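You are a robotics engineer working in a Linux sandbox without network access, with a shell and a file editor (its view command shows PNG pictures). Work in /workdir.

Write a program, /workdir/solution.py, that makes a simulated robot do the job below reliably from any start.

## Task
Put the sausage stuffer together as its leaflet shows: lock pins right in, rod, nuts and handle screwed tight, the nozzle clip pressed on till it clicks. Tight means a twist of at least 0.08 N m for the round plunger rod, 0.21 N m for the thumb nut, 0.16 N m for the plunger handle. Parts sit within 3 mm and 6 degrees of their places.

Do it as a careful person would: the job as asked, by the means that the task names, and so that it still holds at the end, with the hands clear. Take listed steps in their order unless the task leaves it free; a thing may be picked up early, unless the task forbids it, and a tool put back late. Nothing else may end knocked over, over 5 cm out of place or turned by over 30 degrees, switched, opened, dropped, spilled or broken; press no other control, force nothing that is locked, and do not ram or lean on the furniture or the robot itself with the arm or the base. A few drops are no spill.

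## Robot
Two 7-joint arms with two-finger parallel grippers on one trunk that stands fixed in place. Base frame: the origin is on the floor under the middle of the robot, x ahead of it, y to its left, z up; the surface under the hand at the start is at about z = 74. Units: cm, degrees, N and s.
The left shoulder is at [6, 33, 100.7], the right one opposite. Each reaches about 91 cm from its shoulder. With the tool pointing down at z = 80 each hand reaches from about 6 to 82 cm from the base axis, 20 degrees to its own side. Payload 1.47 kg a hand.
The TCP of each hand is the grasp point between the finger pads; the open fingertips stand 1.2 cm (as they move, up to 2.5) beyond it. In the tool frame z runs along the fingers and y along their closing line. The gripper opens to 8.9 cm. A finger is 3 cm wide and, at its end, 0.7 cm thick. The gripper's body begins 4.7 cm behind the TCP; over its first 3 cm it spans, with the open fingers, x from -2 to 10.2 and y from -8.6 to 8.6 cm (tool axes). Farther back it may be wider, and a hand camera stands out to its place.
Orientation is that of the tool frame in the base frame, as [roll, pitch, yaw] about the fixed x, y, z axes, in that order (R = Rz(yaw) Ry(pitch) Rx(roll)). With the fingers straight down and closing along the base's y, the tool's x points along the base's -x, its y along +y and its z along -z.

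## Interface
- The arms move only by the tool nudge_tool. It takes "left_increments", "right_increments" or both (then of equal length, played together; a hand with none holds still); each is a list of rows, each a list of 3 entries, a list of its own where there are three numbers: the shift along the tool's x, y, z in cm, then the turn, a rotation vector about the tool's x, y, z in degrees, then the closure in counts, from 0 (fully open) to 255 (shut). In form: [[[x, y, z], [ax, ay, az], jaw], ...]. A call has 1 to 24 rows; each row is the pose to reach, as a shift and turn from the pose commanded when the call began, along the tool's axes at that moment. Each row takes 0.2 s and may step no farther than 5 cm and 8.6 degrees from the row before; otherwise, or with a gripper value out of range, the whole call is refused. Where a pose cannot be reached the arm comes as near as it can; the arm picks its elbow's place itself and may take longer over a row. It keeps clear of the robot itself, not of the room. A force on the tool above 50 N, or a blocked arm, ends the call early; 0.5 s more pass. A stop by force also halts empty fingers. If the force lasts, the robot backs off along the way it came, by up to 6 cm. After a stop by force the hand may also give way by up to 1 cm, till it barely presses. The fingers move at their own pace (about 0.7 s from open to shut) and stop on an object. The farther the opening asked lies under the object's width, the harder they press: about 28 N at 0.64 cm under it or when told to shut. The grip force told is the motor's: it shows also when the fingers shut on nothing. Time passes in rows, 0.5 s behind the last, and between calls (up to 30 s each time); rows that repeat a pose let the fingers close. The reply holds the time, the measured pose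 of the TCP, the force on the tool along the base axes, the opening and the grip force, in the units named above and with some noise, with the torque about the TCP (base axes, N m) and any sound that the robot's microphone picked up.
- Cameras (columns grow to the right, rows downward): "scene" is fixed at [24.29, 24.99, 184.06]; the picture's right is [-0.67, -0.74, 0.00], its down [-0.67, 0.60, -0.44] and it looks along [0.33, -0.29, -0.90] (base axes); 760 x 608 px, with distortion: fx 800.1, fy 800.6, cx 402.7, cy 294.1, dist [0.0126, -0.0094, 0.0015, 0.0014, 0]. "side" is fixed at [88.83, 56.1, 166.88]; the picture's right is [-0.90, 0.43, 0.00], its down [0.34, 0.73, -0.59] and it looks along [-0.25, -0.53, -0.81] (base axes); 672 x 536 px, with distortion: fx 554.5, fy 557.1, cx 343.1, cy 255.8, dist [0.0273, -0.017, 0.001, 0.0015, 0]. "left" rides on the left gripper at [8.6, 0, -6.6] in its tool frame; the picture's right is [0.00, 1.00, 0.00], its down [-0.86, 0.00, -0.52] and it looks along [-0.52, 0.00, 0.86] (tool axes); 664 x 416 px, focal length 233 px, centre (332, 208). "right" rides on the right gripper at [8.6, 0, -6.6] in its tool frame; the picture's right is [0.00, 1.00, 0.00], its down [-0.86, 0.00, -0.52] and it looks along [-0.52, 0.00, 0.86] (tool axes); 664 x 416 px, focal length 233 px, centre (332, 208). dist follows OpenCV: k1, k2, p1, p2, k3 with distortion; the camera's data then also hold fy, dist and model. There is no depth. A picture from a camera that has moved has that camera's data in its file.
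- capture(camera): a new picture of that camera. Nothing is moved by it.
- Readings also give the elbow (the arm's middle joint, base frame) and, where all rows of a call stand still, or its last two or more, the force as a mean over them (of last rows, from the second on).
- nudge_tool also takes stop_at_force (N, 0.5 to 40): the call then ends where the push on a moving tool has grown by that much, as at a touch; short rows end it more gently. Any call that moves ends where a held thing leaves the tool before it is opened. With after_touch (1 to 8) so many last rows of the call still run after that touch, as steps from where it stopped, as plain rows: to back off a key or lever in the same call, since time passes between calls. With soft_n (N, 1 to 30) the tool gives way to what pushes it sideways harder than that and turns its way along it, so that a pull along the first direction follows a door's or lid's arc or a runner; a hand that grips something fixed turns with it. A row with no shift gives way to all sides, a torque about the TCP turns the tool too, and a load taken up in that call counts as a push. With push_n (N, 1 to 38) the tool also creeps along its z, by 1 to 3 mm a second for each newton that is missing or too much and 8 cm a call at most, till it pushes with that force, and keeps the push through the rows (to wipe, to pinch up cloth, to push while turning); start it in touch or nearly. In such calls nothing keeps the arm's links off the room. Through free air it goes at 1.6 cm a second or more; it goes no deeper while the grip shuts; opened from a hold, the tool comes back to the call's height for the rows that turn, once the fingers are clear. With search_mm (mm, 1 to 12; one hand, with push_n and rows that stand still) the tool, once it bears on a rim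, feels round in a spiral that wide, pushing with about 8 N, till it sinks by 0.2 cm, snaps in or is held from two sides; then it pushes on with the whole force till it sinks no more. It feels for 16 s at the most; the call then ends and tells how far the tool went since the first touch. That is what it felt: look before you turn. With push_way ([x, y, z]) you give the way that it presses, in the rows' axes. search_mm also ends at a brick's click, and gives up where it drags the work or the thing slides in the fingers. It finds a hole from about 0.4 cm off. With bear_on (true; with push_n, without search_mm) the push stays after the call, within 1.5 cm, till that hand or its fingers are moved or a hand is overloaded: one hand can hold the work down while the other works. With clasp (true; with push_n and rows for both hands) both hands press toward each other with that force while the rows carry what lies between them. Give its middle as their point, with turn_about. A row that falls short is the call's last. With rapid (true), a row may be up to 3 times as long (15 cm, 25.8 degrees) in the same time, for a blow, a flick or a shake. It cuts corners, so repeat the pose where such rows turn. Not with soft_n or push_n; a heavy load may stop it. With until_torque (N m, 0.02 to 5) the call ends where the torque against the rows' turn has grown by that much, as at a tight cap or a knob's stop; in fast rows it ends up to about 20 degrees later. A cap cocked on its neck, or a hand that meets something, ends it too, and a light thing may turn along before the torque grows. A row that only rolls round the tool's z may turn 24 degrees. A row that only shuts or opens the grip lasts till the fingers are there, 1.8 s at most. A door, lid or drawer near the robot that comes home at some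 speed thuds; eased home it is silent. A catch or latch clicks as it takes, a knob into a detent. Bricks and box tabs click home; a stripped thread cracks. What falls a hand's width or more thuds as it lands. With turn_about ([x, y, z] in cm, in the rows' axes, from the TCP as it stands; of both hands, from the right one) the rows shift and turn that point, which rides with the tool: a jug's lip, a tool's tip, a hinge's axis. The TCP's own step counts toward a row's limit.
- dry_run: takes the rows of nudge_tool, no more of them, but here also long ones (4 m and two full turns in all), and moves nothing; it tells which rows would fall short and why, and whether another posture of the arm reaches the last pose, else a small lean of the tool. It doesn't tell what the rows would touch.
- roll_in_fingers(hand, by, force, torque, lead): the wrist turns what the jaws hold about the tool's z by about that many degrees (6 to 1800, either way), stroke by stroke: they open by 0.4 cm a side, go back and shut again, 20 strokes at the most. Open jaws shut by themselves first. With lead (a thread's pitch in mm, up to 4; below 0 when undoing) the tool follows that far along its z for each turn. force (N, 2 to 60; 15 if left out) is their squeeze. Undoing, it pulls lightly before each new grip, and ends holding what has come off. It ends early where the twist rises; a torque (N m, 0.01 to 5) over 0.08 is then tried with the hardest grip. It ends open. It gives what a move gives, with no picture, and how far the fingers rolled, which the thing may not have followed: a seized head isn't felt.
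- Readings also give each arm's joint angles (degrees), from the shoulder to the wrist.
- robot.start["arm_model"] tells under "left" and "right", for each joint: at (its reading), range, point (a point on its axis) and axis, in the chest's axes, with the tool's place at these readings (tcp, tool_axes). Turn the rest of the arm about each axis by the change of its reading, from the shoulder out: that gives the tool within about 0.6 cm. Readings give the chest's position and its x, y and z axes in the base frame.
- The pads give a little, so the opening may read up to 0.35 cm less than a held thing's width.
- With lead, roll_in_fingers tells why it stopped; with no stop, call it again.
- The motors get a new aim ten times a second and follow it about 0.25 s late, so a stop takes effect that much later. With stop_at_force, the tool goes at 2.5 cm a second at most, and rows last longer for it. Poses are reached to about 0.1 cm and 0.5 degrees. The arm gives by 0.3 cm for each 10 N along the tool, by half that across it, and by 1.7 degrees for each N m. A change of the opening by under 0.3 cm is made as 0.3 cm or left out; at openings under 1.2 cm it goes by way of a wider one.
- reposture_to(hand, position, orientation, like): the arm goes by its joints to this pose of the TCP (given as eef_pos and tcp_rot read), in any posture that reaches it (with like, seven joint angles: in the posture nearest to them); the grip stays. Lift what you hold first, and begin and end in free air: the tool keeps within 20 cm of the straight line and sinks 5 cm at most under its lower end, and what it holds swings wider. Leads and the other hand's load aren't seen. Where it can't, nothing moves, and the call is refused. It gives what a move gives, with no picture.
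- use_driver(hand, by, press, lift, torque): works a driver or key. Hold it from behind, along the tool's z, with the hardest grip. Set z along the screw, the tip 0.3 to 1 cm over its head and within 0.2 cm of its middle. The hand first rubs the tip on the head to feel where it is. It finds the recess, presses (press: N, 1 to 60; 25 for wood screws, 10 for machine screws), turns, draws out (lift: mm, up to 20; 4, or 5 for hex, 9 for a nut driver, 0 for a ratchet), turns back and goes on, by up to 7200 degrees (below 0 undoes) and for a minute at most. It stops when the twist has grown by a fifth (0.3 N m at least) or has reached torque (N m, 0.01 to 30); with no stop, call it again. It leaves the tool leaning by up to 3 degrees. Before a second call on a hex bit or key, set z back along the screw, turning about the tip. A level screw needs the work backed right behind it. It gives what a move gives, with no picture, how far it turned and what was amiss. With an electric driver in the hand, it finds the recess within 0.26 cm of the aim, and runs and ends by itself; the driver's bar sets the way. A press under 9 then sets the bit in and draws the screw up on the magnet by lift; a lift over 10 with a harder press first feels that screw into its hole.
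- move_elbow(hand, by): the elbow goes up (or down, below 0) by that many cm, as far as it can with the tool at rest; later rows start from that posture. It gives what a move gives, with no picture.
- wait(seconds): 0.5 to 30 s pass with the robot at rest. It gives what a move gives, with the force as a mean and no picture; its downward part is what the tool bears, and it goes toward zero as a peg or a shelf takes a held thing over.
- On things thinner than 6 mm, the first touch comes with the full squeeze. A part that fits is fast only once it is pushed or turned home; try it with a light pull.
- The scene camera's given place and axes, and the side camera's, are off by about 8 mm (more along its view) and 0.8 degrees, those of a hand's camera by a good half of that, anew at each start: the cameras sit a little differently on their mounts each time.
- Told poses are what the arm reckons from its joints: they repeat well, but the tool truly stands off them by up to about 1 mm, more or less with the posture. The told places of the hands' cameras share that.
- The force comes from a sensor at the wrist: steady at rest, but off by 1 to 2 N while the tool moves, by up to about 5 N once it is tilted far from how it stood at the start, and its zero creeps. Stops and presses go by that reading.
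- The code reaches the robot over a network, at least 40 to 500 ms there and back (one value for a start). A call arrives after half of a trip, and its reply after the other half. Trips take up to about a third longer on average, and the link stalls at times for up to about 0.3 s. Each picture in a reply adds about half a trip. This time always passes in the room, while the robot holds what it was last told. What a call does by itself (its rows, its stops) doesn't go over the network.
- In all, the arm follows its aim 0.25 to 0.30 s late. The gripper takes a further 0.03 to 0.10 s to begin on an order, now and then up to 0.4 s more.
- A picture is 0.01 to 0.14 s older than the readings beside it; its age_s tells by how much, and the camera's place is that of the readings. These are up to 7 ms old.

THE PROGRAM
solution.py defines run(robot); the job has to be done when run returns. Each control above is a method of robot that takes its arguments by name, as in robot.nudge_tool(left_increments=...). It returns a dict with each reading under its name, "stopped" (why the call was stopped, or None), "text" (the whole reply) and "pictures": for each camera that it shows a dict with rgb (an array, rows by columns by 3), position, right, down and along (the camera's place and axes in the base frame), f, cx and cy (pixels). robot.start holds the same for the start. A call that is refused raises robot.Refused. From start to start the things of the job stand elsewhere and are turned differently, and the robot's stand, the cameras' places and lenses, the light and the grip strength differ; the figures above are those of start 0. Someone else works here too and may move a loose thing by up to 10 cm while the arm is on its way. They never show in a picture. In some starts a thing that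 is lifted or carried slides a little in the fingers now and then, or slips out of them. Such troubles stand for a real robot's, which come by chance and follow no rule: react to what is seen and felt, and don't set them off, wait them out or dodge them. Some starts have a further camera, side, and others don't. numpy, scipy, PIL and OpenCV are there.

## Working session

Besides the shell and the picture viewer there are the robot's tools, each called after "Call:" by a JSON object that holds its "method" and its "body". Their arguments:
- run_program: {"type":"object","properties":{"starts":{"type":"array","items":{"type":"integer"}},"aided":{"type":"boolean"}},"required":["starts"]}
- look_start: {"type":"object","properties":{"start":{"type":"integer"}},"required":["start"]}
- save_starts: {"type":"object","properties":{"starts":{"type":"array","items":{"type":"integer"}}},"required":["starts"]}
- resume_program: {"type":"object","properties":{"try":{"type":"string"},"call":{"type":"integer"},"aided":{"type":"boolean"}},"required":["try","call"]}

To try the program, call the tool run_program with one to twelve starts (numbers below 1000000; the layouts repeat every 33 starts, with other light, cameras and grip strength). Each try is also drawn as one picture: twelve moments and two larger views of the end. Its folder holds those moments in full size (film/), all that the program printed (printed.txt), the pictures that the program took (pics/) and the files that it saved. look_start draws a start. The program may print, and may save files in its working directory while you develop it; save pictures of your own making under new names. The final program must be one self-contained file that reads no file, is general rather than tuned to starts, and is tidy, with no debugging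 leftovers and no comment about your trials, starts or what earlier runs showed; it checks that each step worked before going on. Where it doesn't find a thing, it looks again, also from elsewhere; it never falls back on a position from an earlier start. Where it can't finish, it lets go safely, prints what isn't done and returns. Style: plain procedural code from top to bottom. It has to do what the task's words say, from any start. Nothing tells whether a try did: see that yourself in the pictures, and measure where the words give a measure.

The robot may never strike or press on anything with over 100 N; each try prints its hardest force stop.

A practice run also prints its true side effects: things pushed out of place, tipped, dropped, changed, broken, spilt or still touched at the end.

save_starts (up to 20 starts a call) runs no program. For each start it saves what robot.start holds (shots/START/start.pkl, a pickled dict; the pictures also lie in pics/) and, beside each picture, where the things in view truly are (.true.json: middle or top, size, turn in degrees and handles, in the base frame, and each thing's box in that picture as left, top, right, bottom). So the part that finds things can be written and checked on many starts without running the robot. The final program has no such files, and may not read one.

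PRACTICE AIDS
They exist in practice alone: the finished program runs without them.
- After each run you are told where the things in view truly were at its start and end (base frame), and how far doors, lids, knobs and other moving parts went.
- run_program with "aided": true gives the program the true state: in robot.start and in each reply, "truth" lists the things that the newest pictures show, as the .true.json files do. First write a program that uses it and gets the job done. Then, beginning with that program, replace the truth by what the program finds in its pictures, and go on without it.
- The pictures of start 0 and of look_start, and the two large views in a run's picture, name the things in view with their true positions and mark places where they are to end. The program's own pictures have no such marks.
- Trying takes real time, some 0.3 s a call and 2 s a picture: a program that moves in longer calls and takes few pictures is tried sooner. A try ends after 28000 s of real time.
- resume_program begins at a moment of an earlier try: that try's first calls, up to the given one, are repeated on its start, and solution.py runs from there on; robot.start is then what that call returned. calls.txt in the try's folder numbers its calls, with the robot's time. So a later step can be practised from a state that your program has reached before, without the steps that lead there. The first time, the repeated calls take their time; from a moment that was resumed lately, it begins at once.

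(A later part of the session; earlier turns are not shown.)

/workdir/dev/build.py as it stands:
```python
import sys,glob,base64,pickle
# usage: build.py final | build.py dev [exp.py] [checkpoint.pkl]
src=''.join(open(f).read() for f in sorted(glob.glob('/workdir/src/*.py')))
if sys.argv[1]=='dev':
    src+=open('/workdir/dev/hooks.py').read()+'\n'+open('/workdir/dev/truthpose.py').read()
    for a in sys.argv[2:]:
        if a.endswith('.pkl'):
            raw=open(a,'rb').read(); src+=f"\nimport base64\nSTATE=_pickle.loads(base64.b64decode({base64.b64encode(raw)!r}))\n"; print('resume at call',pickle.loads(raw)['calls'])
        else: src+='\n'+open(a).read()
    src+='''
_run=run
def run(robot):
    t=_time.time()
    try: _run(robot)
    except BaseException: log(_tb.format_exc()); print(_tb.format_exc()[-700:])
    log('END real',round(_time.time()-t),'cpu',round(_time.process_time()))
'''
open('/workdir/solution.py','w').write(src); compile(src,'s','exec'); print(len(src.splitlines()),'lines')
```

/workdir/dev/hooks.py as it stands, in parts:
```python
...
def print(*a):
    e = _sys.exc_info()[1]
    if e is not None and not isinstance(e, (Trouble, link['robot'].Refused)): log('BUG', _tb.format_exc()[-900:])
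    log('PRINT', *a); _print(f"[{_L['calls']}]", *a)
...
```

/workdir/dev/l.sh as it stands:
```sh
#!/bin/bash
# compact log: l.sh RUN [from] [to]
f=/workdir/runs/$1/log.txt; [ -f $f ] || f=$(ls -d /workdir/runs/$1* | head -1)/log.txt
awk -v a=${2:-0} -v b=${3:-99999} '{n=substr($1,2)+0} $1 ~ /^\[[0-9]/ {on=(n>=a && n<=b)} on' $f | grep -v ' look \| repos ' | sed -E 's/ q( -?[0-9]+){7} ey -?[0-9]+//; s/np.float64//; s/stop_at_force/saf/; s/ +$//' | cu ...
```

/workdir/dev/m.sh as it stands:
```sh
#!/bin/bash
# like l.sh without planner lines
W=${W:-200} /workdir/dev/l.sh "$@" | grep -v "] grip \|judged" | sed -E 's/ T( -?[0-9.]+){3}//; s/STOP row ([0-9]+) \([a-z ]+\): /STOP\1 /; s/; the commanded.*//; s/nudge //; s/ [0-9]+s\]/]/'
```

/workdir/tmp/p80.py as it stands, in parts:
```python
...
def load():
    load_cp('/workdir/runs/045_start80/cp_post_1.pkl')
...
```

```bash
cd /workdir && cat > tmp/nz.py <<'EOF'
import pickle,glob,sys
for d in sorted(glob.glob('runs/045_start*')):
    fs=sorted(glob.glob(d+'/v*.pkl'))
    out=[]
    for f in fs[-7:]:
        t=pickle.load(open(f,'rb'))['truth'] or []
        for x in t:
            if 'white nozzle' in x['name']: out.append((f[-9:-4],x['centre'],x['yaw'],x['tilt'],x['foot_top_z'],x['size']))
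    print(d[-7:],out[0] if out else None,out[-1] if out else None)
EOF
python3 tmp/nz.py; bash dev/m.sh 045_start50 672 711 | cut -c1-200
```

```text
start48 ('0804l', [50.7, 0.4, 82.2], -85.0, 90, [79.7, 84.7], [3.6, 3.6, 9.2]) ('0837l', [50.7, 0.3, 77.6], -86.0, 93, [74.9, 80.3], [3.6, 3.6, 9.2])
start49 ('0731l', [47.3, 10.2, 82.1], -93.0, 90, [79.6, 84.7], [3.6, 3.6, 9.2]) ('0762l', [47.3, 10.2, 77.6], -91.0, 93, [74.9, 80.3], [3.6, 3.6, 9.2])
start50 ('0678l', [49.0, 2.5, 82.2], -90.0, 90, [80.3, 84.2], [3.6, 3.6, 9.2]) ('0707l', [49.0, 2.5, 77.6], -89.0, 93, [75.4, 79.8], [3.6, 3.6, 9.2])
start51 ('0844l', [50.0, -2.6, 82.2], -85.0, 90, [80.3, 84.1], [3.6, 3.6, 9.2]) ('0876l', [50.0, -2.7, 77.6], -85.0, 92, [75.5, 79.7], [3.6, 3.6, 9.2])
start52 ('0803r', [46.9, 6.5, 82.2], 95.0, 90, [79.9, 84.5], [3.6, 3.6, 9.2]) ('0837l', [47.0, 6.5, 77.6], 101.0, 92, [75.1, 80.1], [3.6, 3.6, 9.2])
start53 ('0689l', [47.0, 5.8, 82.2], -89.0, 90, [80.4, 84.0], [3.6, 3.6, 9.2]) ('0721l', [46.9, 5.7, 77.6], -89.0, 92, [75.6, 79.6], [3.6, 3.6, 9.2])
start54 ('0643l', [47.6, 9.8, 82.2], -96.0, 90, [79.7, 84.6], [3.6, 3.6, 9.2]) ('0674l', [47.6, 9.8, 77.6], -97.0, 92, [75.0, 80.2], [3.6, 3.6, 9.2])
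start55 ('0878l', [46.8, 7.4, 77.6], -90.0, 92, [75.5, 79.7], [3.6, 3.6, 9.2]) ('0911l', [46.8, 7.4, 77.6], -90.0, 92, [75.5, 79.7], [3.6, 3.6, 9.2])
start56 ('0678l', [50.3, -1.4, 82.1], -90.0, 90, [80.3, 84.0], [3.6, 3.6, 9.2]) ('0713l', [50.4, -1.4, 77.6], -90.0, 92, [75.6, 79.6], [3.6, 3.6, 9.2])
start70 ('0679l', [49.4, -2.9, 82.1], -87.0, 90, [80.2, 84.1], [3.6, 3.6, 9.2]) ('0709l', [49.3, -2.9, 77.6], -87.0, 92, [75.5, 79.7], [3.6, 3.6, 9.2])
start79 ('0642l', [52.6, 3.0, 82.1], -95.0, 90, [80.2, 83.9], [3.6, 3.6, 9.2]) ('0672l', [52.8, 2.8, 77.6], -95.0, 92, [75.5, 79.7], [3.6, 3.6, 9.2])
start80 ('0410l', [60.7, 45.0, 76.8], -64.0, 90, [74.9, 78.7], [3.6, 3.6, 9.2]) ('0424r', [60.7, 45.0, 76.8], -64.0, 90, [74.9, 78.7], [3.6, 3.6, 9.2])
[672] REFUSED reposture_to it found no way there; nothing moved
[676] held nozzle change -0.01 0.00 -0.00 0.01 -0.01 0.24 share 0.82
[676] machine moved 0.07 -0.03 0.00 0.00 0.00 -0.29 share 0.90
[677] l 2r j255 {'saf': 5} 49.18 2.53 84.05 | 179.9 14.8 -179.8 F 0.8 -0.3 -0.1 w 2.11 27.3
[678] held nozzle change -0.00 0.00 0.00 0.00 -0.04 0.04 share 0.80
[678] held nozzle change -0.00 0.00 0.00 0.00 -0.05 0.03 share 0.80
[678] machine moved -0.05 0.02 -0.04 -0.00 0.00 -0.03 share 0.90
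[679] l 1r j255 {'saf': 5} 49.19 2.51 84.09 | -180.0 14.8 -179.8 F 0.9 -0.3 -0.2 w 2.11 28.3
[679] lined up nozzle err 0.06 -0.06 4.46 -0.05 -0.14 0.16 [('white nozzle', [49.0, 2.5, 82.2], -90.0, 90, [80.3, 84.2]), ('nozzle clip', [56.2, 30.8, 74.7], -27.0, 90, [74.0, 75.4])]
[680] l 24r j255 {'saf': 4} 49.17 2.58 80.58 | -180.0 14.8 -179.8 F 0.8 -0.5 -0.2 w 2.11 28.2
[681] l 8r j255 {'saf': 4} 49.13 2.52 79.60 | -180.0 14.9 -179.8 F 0.7 -0.5 0.4 w 2.11 27.9  STOP8 force as was asked
[681] inserted nozzle 0.00 -0.05 -0.02 -0.05 -0.24 0.16
[682] l 1r j160  49.13 2.52 79.59 | 179.9 14.8 -179.8 F 0.8 -0.5 0.1 w 3.33 0.1
[683] l 7r j160  47.86 2.60 84.39 | -180.0 14.9 -179.8 F 0.9 -0.4 -0.3 w 3.33 0.1
[684] machine moved -0.01 -0.01 0.03 -0.00 0.00 0.08 share 0.92
[684] CHECKPOINT clip
[685] l 1r j45  47.88 2.58 84.38 | 179.9 14.8 -179.8 F 0.7 -0.5 -0.4 w 7.33 0.1
[689] refit clip 56.15 30.71 74.68 | 116.7 90.0 0.0 moved 0.08 -0.15 -0.00 share 0.72
[689] again clip 56.15 30.71 74.68 | 116.7 90.0 0.0 share 0.72 [('nozzle clip', [56.2, 30.8, 74.7], -27.0, 90, [74.0, 75.4])]
[690] l 1r j45  54.55 27.50 79.56 | 179.9 -45.1 63.5 F 1.6 -0.6 1.3 w 7.33 0.1
[691] l 8r j45 {'saf': 8} 55.83 30.11 76.67 | 180.0 -45.2 63.5 F 1.7 -0.9 1.3 w 7.33 0.0
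[692] l 1r j255  55.84 30.07 76.72 | 179.9 -45.1 63.5 F 1.8 -1.0 1.5 w 5.89 28.0
[693] l 4r j255 {'saf': 12} 55.82 30.08 78.74 | 180.0 -45.1 63.5 F 1.8 -0.5 1.3 w 5.89 28.1
[694] held clip change 0.01 0.01 0.04 -0.01 -0.48 -0.01 share 0.86
[699] held clip change -0.02 -0.00 0.03 0.02 -0.19 0.03 share 0.88
[699] machine moved -0.04 -0.05 -0.00 -0.00 -0.00 -0.06 share 0.90
[700] l 3r j255 {'saf': 5} 51.07 2.50 82.63 | -179.7 44.4 -179.3 F 1.2 -0.9 0.7 w 5.89 28.3
[701] held clip change -0.02 -0.00 0.02 0.01 -0.35 0.02 share 0.90
[701] machine moved 0.07 0.03 -0.01 -0.00 -0.00 0.00 share 0.85
[702] l 1r j255 {'saf': 5} 51.06 2.51 82.65 | -180.0 43.9 -179.5 F 1.2 -0.9 0.7 w 5.89 28.1
[702] lined up clip err -0.00 -0.03 2.14 0.02 0.08 0.18 [('nozzle clip', [53.1, 2.5, 81.9], 90.0, 1, [80.5, 83.3])]
[703] l 16r j255 {'saf': 4} 51.05 2.54 80.66 | -180.0 44.3 -179.4 F 0.5 -0.6 1.6 w 5.89 27.7  STOP16 force as was asked
[703] inserted clip -0.01 0.00 0.17 0.02 -0.32 0.28
[704] l 12r j255 {'saf': 24} 50.99 2.56 80.48 | -180.0 45.1 -179.6 F -0.9 0.7 2.0 w 5.89 27.7  STOP10 force as was asked
[705] l 1r j51  51.12 2.54 80.48 | -179.8 43.9 -179.4 F 1.4 -0.6 0.8 w 7.1 0.1
[706] l 7r j51  47.58 2.53 84.11 | -179.9 43.9 -179.5 F 1.4 -0.6 0.6 w 7.1 0.1
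[707] machine moved -0.11 -0.02 0.01 -0.00 -0.00 -0.01 share 0.90
[711] PRINT The sausage stuffer is put together.
[711] END real 3726 cpu 310
```

```bash
cd /workdir && cat > tmp/nz.py <<'EOF'
import pickle,glob,sys
for d in sorted(glob.glob('runs/045_start*')):
    fs=sorted(glob.glob(d+'/v*.pkl'))
    out={};b=None;oth={}
    for f in fs[-14:]:
        t=pickle.load(open(f,'rb'))['truth'] or []
        for x in t:
            if 'stuffer base' in x['name']: b=x
        for x in t:
            if 'lock pin' in x['name'] and b: out[x['centre'][1]>b['centre'][1]]=(x['yaw']-b['yaw'],x['tilt'],x['foot_top_z'])
            elif x['tilt'] not in (0,): oth[x['name'][-6:]]=x['tilt']
    print(d[-7:],out,oth)
EOF
python3 tmp/nz.py; grep -n "" runs/045_start50/log.txt | grep -A24 "CHECKPOINT pin 1" | tail -1 >/dev/null; n=$(grep "inserted pin 1" runs/045_start50/log.txt | sed 's/^\[\([0-9]*\).*/\1/'); bash dev/m.sh 045_start50 $((n-3)) $((n+14)) | cut -c1-220
```

```text
start48 {False: (2.0, 93, [76.2, 78.9]), True: (-4.0, 93, [76.2, 78.9])} {'nozzle': 93, 'e clip': 5}
start49 {True: (-3.0, 93, [76.2, 78.9]), False: (3.0, 93, [76.2, 78.9])} {'nozzle': 93, 'handle': 1, 'e clip': 1}
start50 {True: (2.0, 93, [76.4, 78.7]), False: (1.0, 93, [76.4, 78.7])} {'nozzle': 93, 'handle': 1, 'e clip': 1}
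start51 {True: (2.0, 93, [76.4, 78.7]), False: (-2.0, 93, [76.4, 78.7])} {'nozzle': 92, 'handle': 1, 'e clip': 90}
start52 {True: (-3.0, 93, [76.2, 78.9]), False: (0.0, 93, [76.4, 78.7])} {'nozzle': 92, 'e clip': 90}
start53 {True: (-1.0, 93, [76.4, 78.7]), False: (3.0, 93, [76.2, 78.9])} {'nozzle': 92, 'handle': 24, 'e clip': 5}
start54 {True: (2.0, 93, [76.4, 78.7]), False: (-2.0, 93, [76.4, 78.7])} {'nozzle': 92, 'e clip': 1}
start55 {False: (-1.0, 93, [76.4, 78.7]), True: (-3.0, 93, [76.2, 78.9])} {'barrel': 180, 'nozzle': 92, 'e clip': 90}
start56 {True: (-2.0, 93, [76.4, 78.7]), False: (3.0, 93, [76.2, 78.9])} {'nozzle': 92, 'handle': 77, 'e clip': 90}
start70 {True: (-3.0, 93, [76.2, 78.9]), False: (2.0, 93, [76.4, 78.7])} {'nozzle': 92, 'handle': 76, 'e clip': 90}
start79 {True: (-3.0, 93, [76.2, 78.9]), False: (3.0, 93, [76.2, 78.9])} {'nozzle': 92, 'handle': 77, 'e clip': 90}
start80 {True: (37.0, 90, [74.0, 75.6]), False: (148.0, 90, [74.0, 75.6])} {'e post': 90, 'nozzle': 90, 'handle': 90, 'e clip': 90}
[312] held pin 1 change 0.01 -0.00 0.00 0.01 -0.17 0.00 share 0.83
[312] machine moved -0.01 -0.03 0.03 -0.00 0.00 -0.07 share 0.90
[313] l 1r j255 {'saf': 5} 51.50 10.79 79.56 | 179.8 -60.5 0.3 F 1.2 -1.1 0.1 w 1.89 28.0
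[313] lined up pin 1 err -2.27 0.03 0.04 -0.06 0.20 -0.11 [('lock pin', [54.2, 10.8, 77.7], -90.0, 90, [76.8, 78.5]), ('lock pin', [39.0, 12.0, 74.8], 19.0, 90, [74.0, 75.6])]
[314] l 16r j255 {'saf': 4} 53.81 10.77 79.53 | 179.8 -60.5 0.3 F 1.2 -1.2 -0.3 w 1.89 27.6
[315] l 6r j255 {'saf': 4} 54.61 10.75 79.55 | 179.8 -60.5 0.3 F 1.3 -1.1 0.1 w 1.89 27.7
[315] inserted pin 1 0.84 -0.02 0.03 -0.06 0.20 -0.11
[316] l 1r j182  54.60 10.75 79.55 | 179.8 -60.5 0.3 F 1.1 -1.1 0.6 w 2.56 0.1
[317] l 7r j182  50.25 10.75 82.02 | 179.8 -60.5 0.3 F 1.3 -0.9 0.6 w 2.56 0.0
[318] l 1r j255  50.25 10.74 82.03 | 179.8 -60.5 0.3 F 1.3 -0.8 0.7 w 0.0 22.8
[323] l 19r j255 {'saf': 8} 52.96 10.68 79.22 | -179.8 25.0 -179.6 F -0.8 -0.3 0.2 w 0.0 22.2  STOP19 force as was asked
[324] l 5r j255  49.96 10.83 80.69 | -179.9 25.0 -179.6 F 0.3 -0.3 -0.3 w 0.0 23.1
[324] pressed, short -0.01
[324] CHECKPOINT pin 2
[326] r 1r j156  34.06 -26.98 104.05 | 180.0 -0.1 -0.3 F -0.3 -0.5 0.0 w 3.49 0.0
[328] refit pin 2 39.88 9.57 74.82 | 0.0 -0.0 109.5 moved -0.02 -0.04 -0.00 share 0.94
[328] again pin 2 39.88 9.57 74.82 | 0.0 -0.0 109.5 share 0.94 [('lock pin', [57.8, 10.8, 77.6], -90.0, 93, [76.5, 78.6]), ('lock pin', [39.0, 12.0, 74.8], 19.0, 90, [74.0, 75.6])]
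[329] r 1r j156  41.09 6.17 78.71 | 179.9 -59.9 109.3 F -0.1 -0.5 -0.1 w 3.49 0.0
```

```bash
cd /workdir && cp solution.py final_046.py && ls runs/046_start104/pics/*.png | sed 's/.*\///' | tr '\n' ' ' | cut -c1-1200; ls runs/046_start104/film
```

```text
000_left.png 000_right.png 000_scene.png 000_side.png 006_left.png 009_left.png 012_left.png 014_left.png 020_right.png 022_right.png 025_right.png 027_right.png 030_right.png 032_right.png 035_right.png 039_left.png 042_left.png 044_left.png 048_left.png 054_left.png 058_left.png 064_left.png 068_left.png 074_left.png 078_left.png 083_left.png 088_right.png 094_right.png 097_right.png 103_right.png 107_left.png 115_left.png 120_right.png 125_right.png 129_right.png 131_right.png 136_right.png 141_right.png 146_right.png 152_right.png 154_right.png 160_right.png 163_right.png 168_right.png 175_left.png 177_left.png 180_left.png 182_left.png 186_right.png 188_right.png 191_right.png 193_right.png 196_right.png 202_right.png 206_right.png 208_right.png 214_right.png 220_left.png 227_left.png 232_left.png 236_right.png 242_left.png 244_left.png 297_left.png 302_left.png 305_left.png 309_right.png 314_right.png 323_right.png 325_right.png 330_right.png 336_left.png 341_left.png 345_left.png 347_left.png 354_left.png 359_left.png 364_left.png 366_left.png 368_left.png 375_left.png 379_left.png 384_left.png 392_left.png 395_left.png 410_left.png 416_left.png 423_left.png 425_left.png 441
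00_0s.png
01_41s.png
02_124s.png
03_190s.png
04_271s.png
05_381s.png
06_527s.png
07_725s.png
08_1001s.png
09_1172s.png
10_1373s.png
11_1541s.png
```

```bash
cd /workdir && python3 - <<'EOF'
from PIL import Image,ImageDraw
ids=['168_right','175_left','177_left','180_left','182_left','186_right','188_right','191_right','193_right','196_right','202_right','206_right','208_right','214_right','160_right','163_right']
W,H=400,250
im=Image.new('RGB',(4*W,4*H))
for k,i in enumerate(ids):
    t=Image.open(f'runs/046_start104/pics/{i}.png').resize((W,H)); ImageDraw.Draw(t).text((4,4),i,fill=(255,255,0)); im.paste(t,(k%4*W,k//4*H))
im.save('tmp/a.png')
EOF
sed -n 158,212p runs/046_start104/calls.txt | awk '{printf "%s:%s:%s ",$1,$2,substr($4,1,3)}'
```

```text
158:352.1:cap 159:353.7:rep 160:354.1:cap 161:361.4:rep 162:361.8:cap 163:363.5:rep 164:363.9:cap 165:374.8:nud 166:376.8:rep 167:377.1:cap 168:378.5:nud 169:381.0:nud 170:382.2:nud 171:383.9:nud 172:384.1:cap 173:386.8:rep 174:390.0:rep 175:391.4:rep 176:391.6:cap 177:393.9:nud 178:394.2:cap 179:395.9:nud 180:397.8:nud 181:399.1:nud 182:401.4:nud 183:401.7:cap 184:403.8:nud 185:406.4:rep 186:408.7:rep 187:413.4:nud 188:415.5:nud 189:415.8:cap 190:419.0:nud 191:420.4:rep 192:422.1:rep 193:423.7:rep 194:424.9:rep 195:425.2:cap 196:426.5:nud 197:429.0:nud 198:430.5:nud 199:433.2:nud 200:433.6:cap 201:438.1:rep 202:439.3:nud 203:442.5:rep 204:442.8:cap 205:444.1:nud 206:446.6:nud 207:448.1:nud 208:450.9:rep 209:451.2:cap 210:453.3:nud 211:453.6:cap 212:455.1:nud 
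```

View /workdir/tmp/a.png

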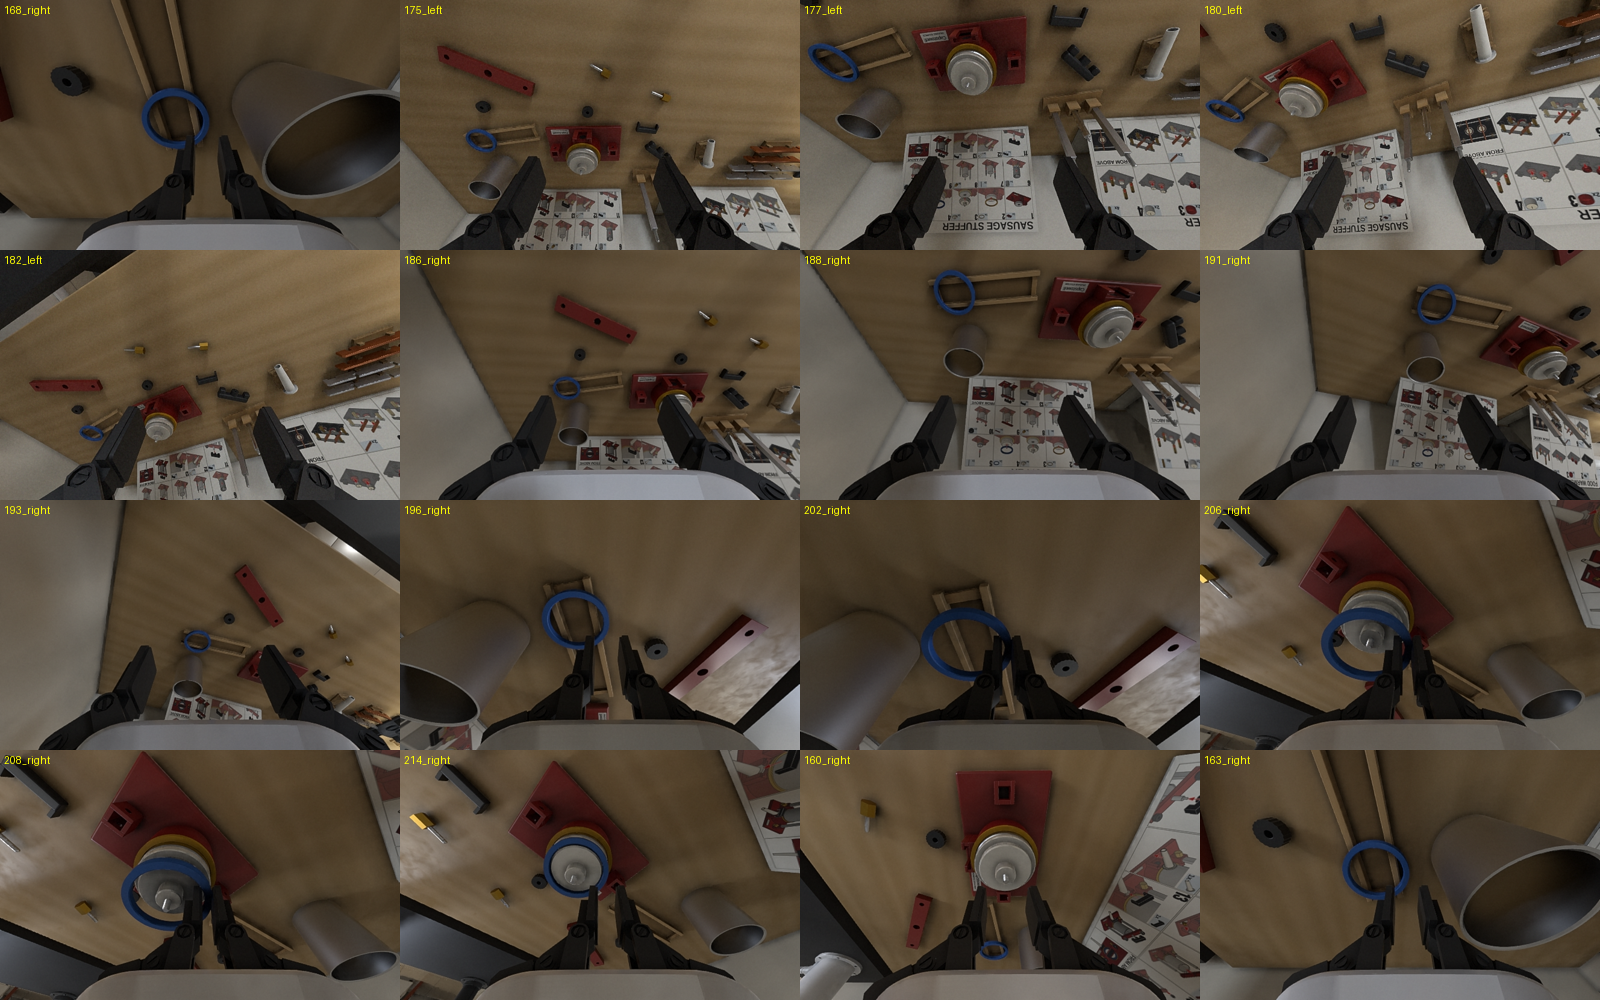

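```bash
cd /workdir && python3 dev/build.py dev
```

```text
2580 lines
```

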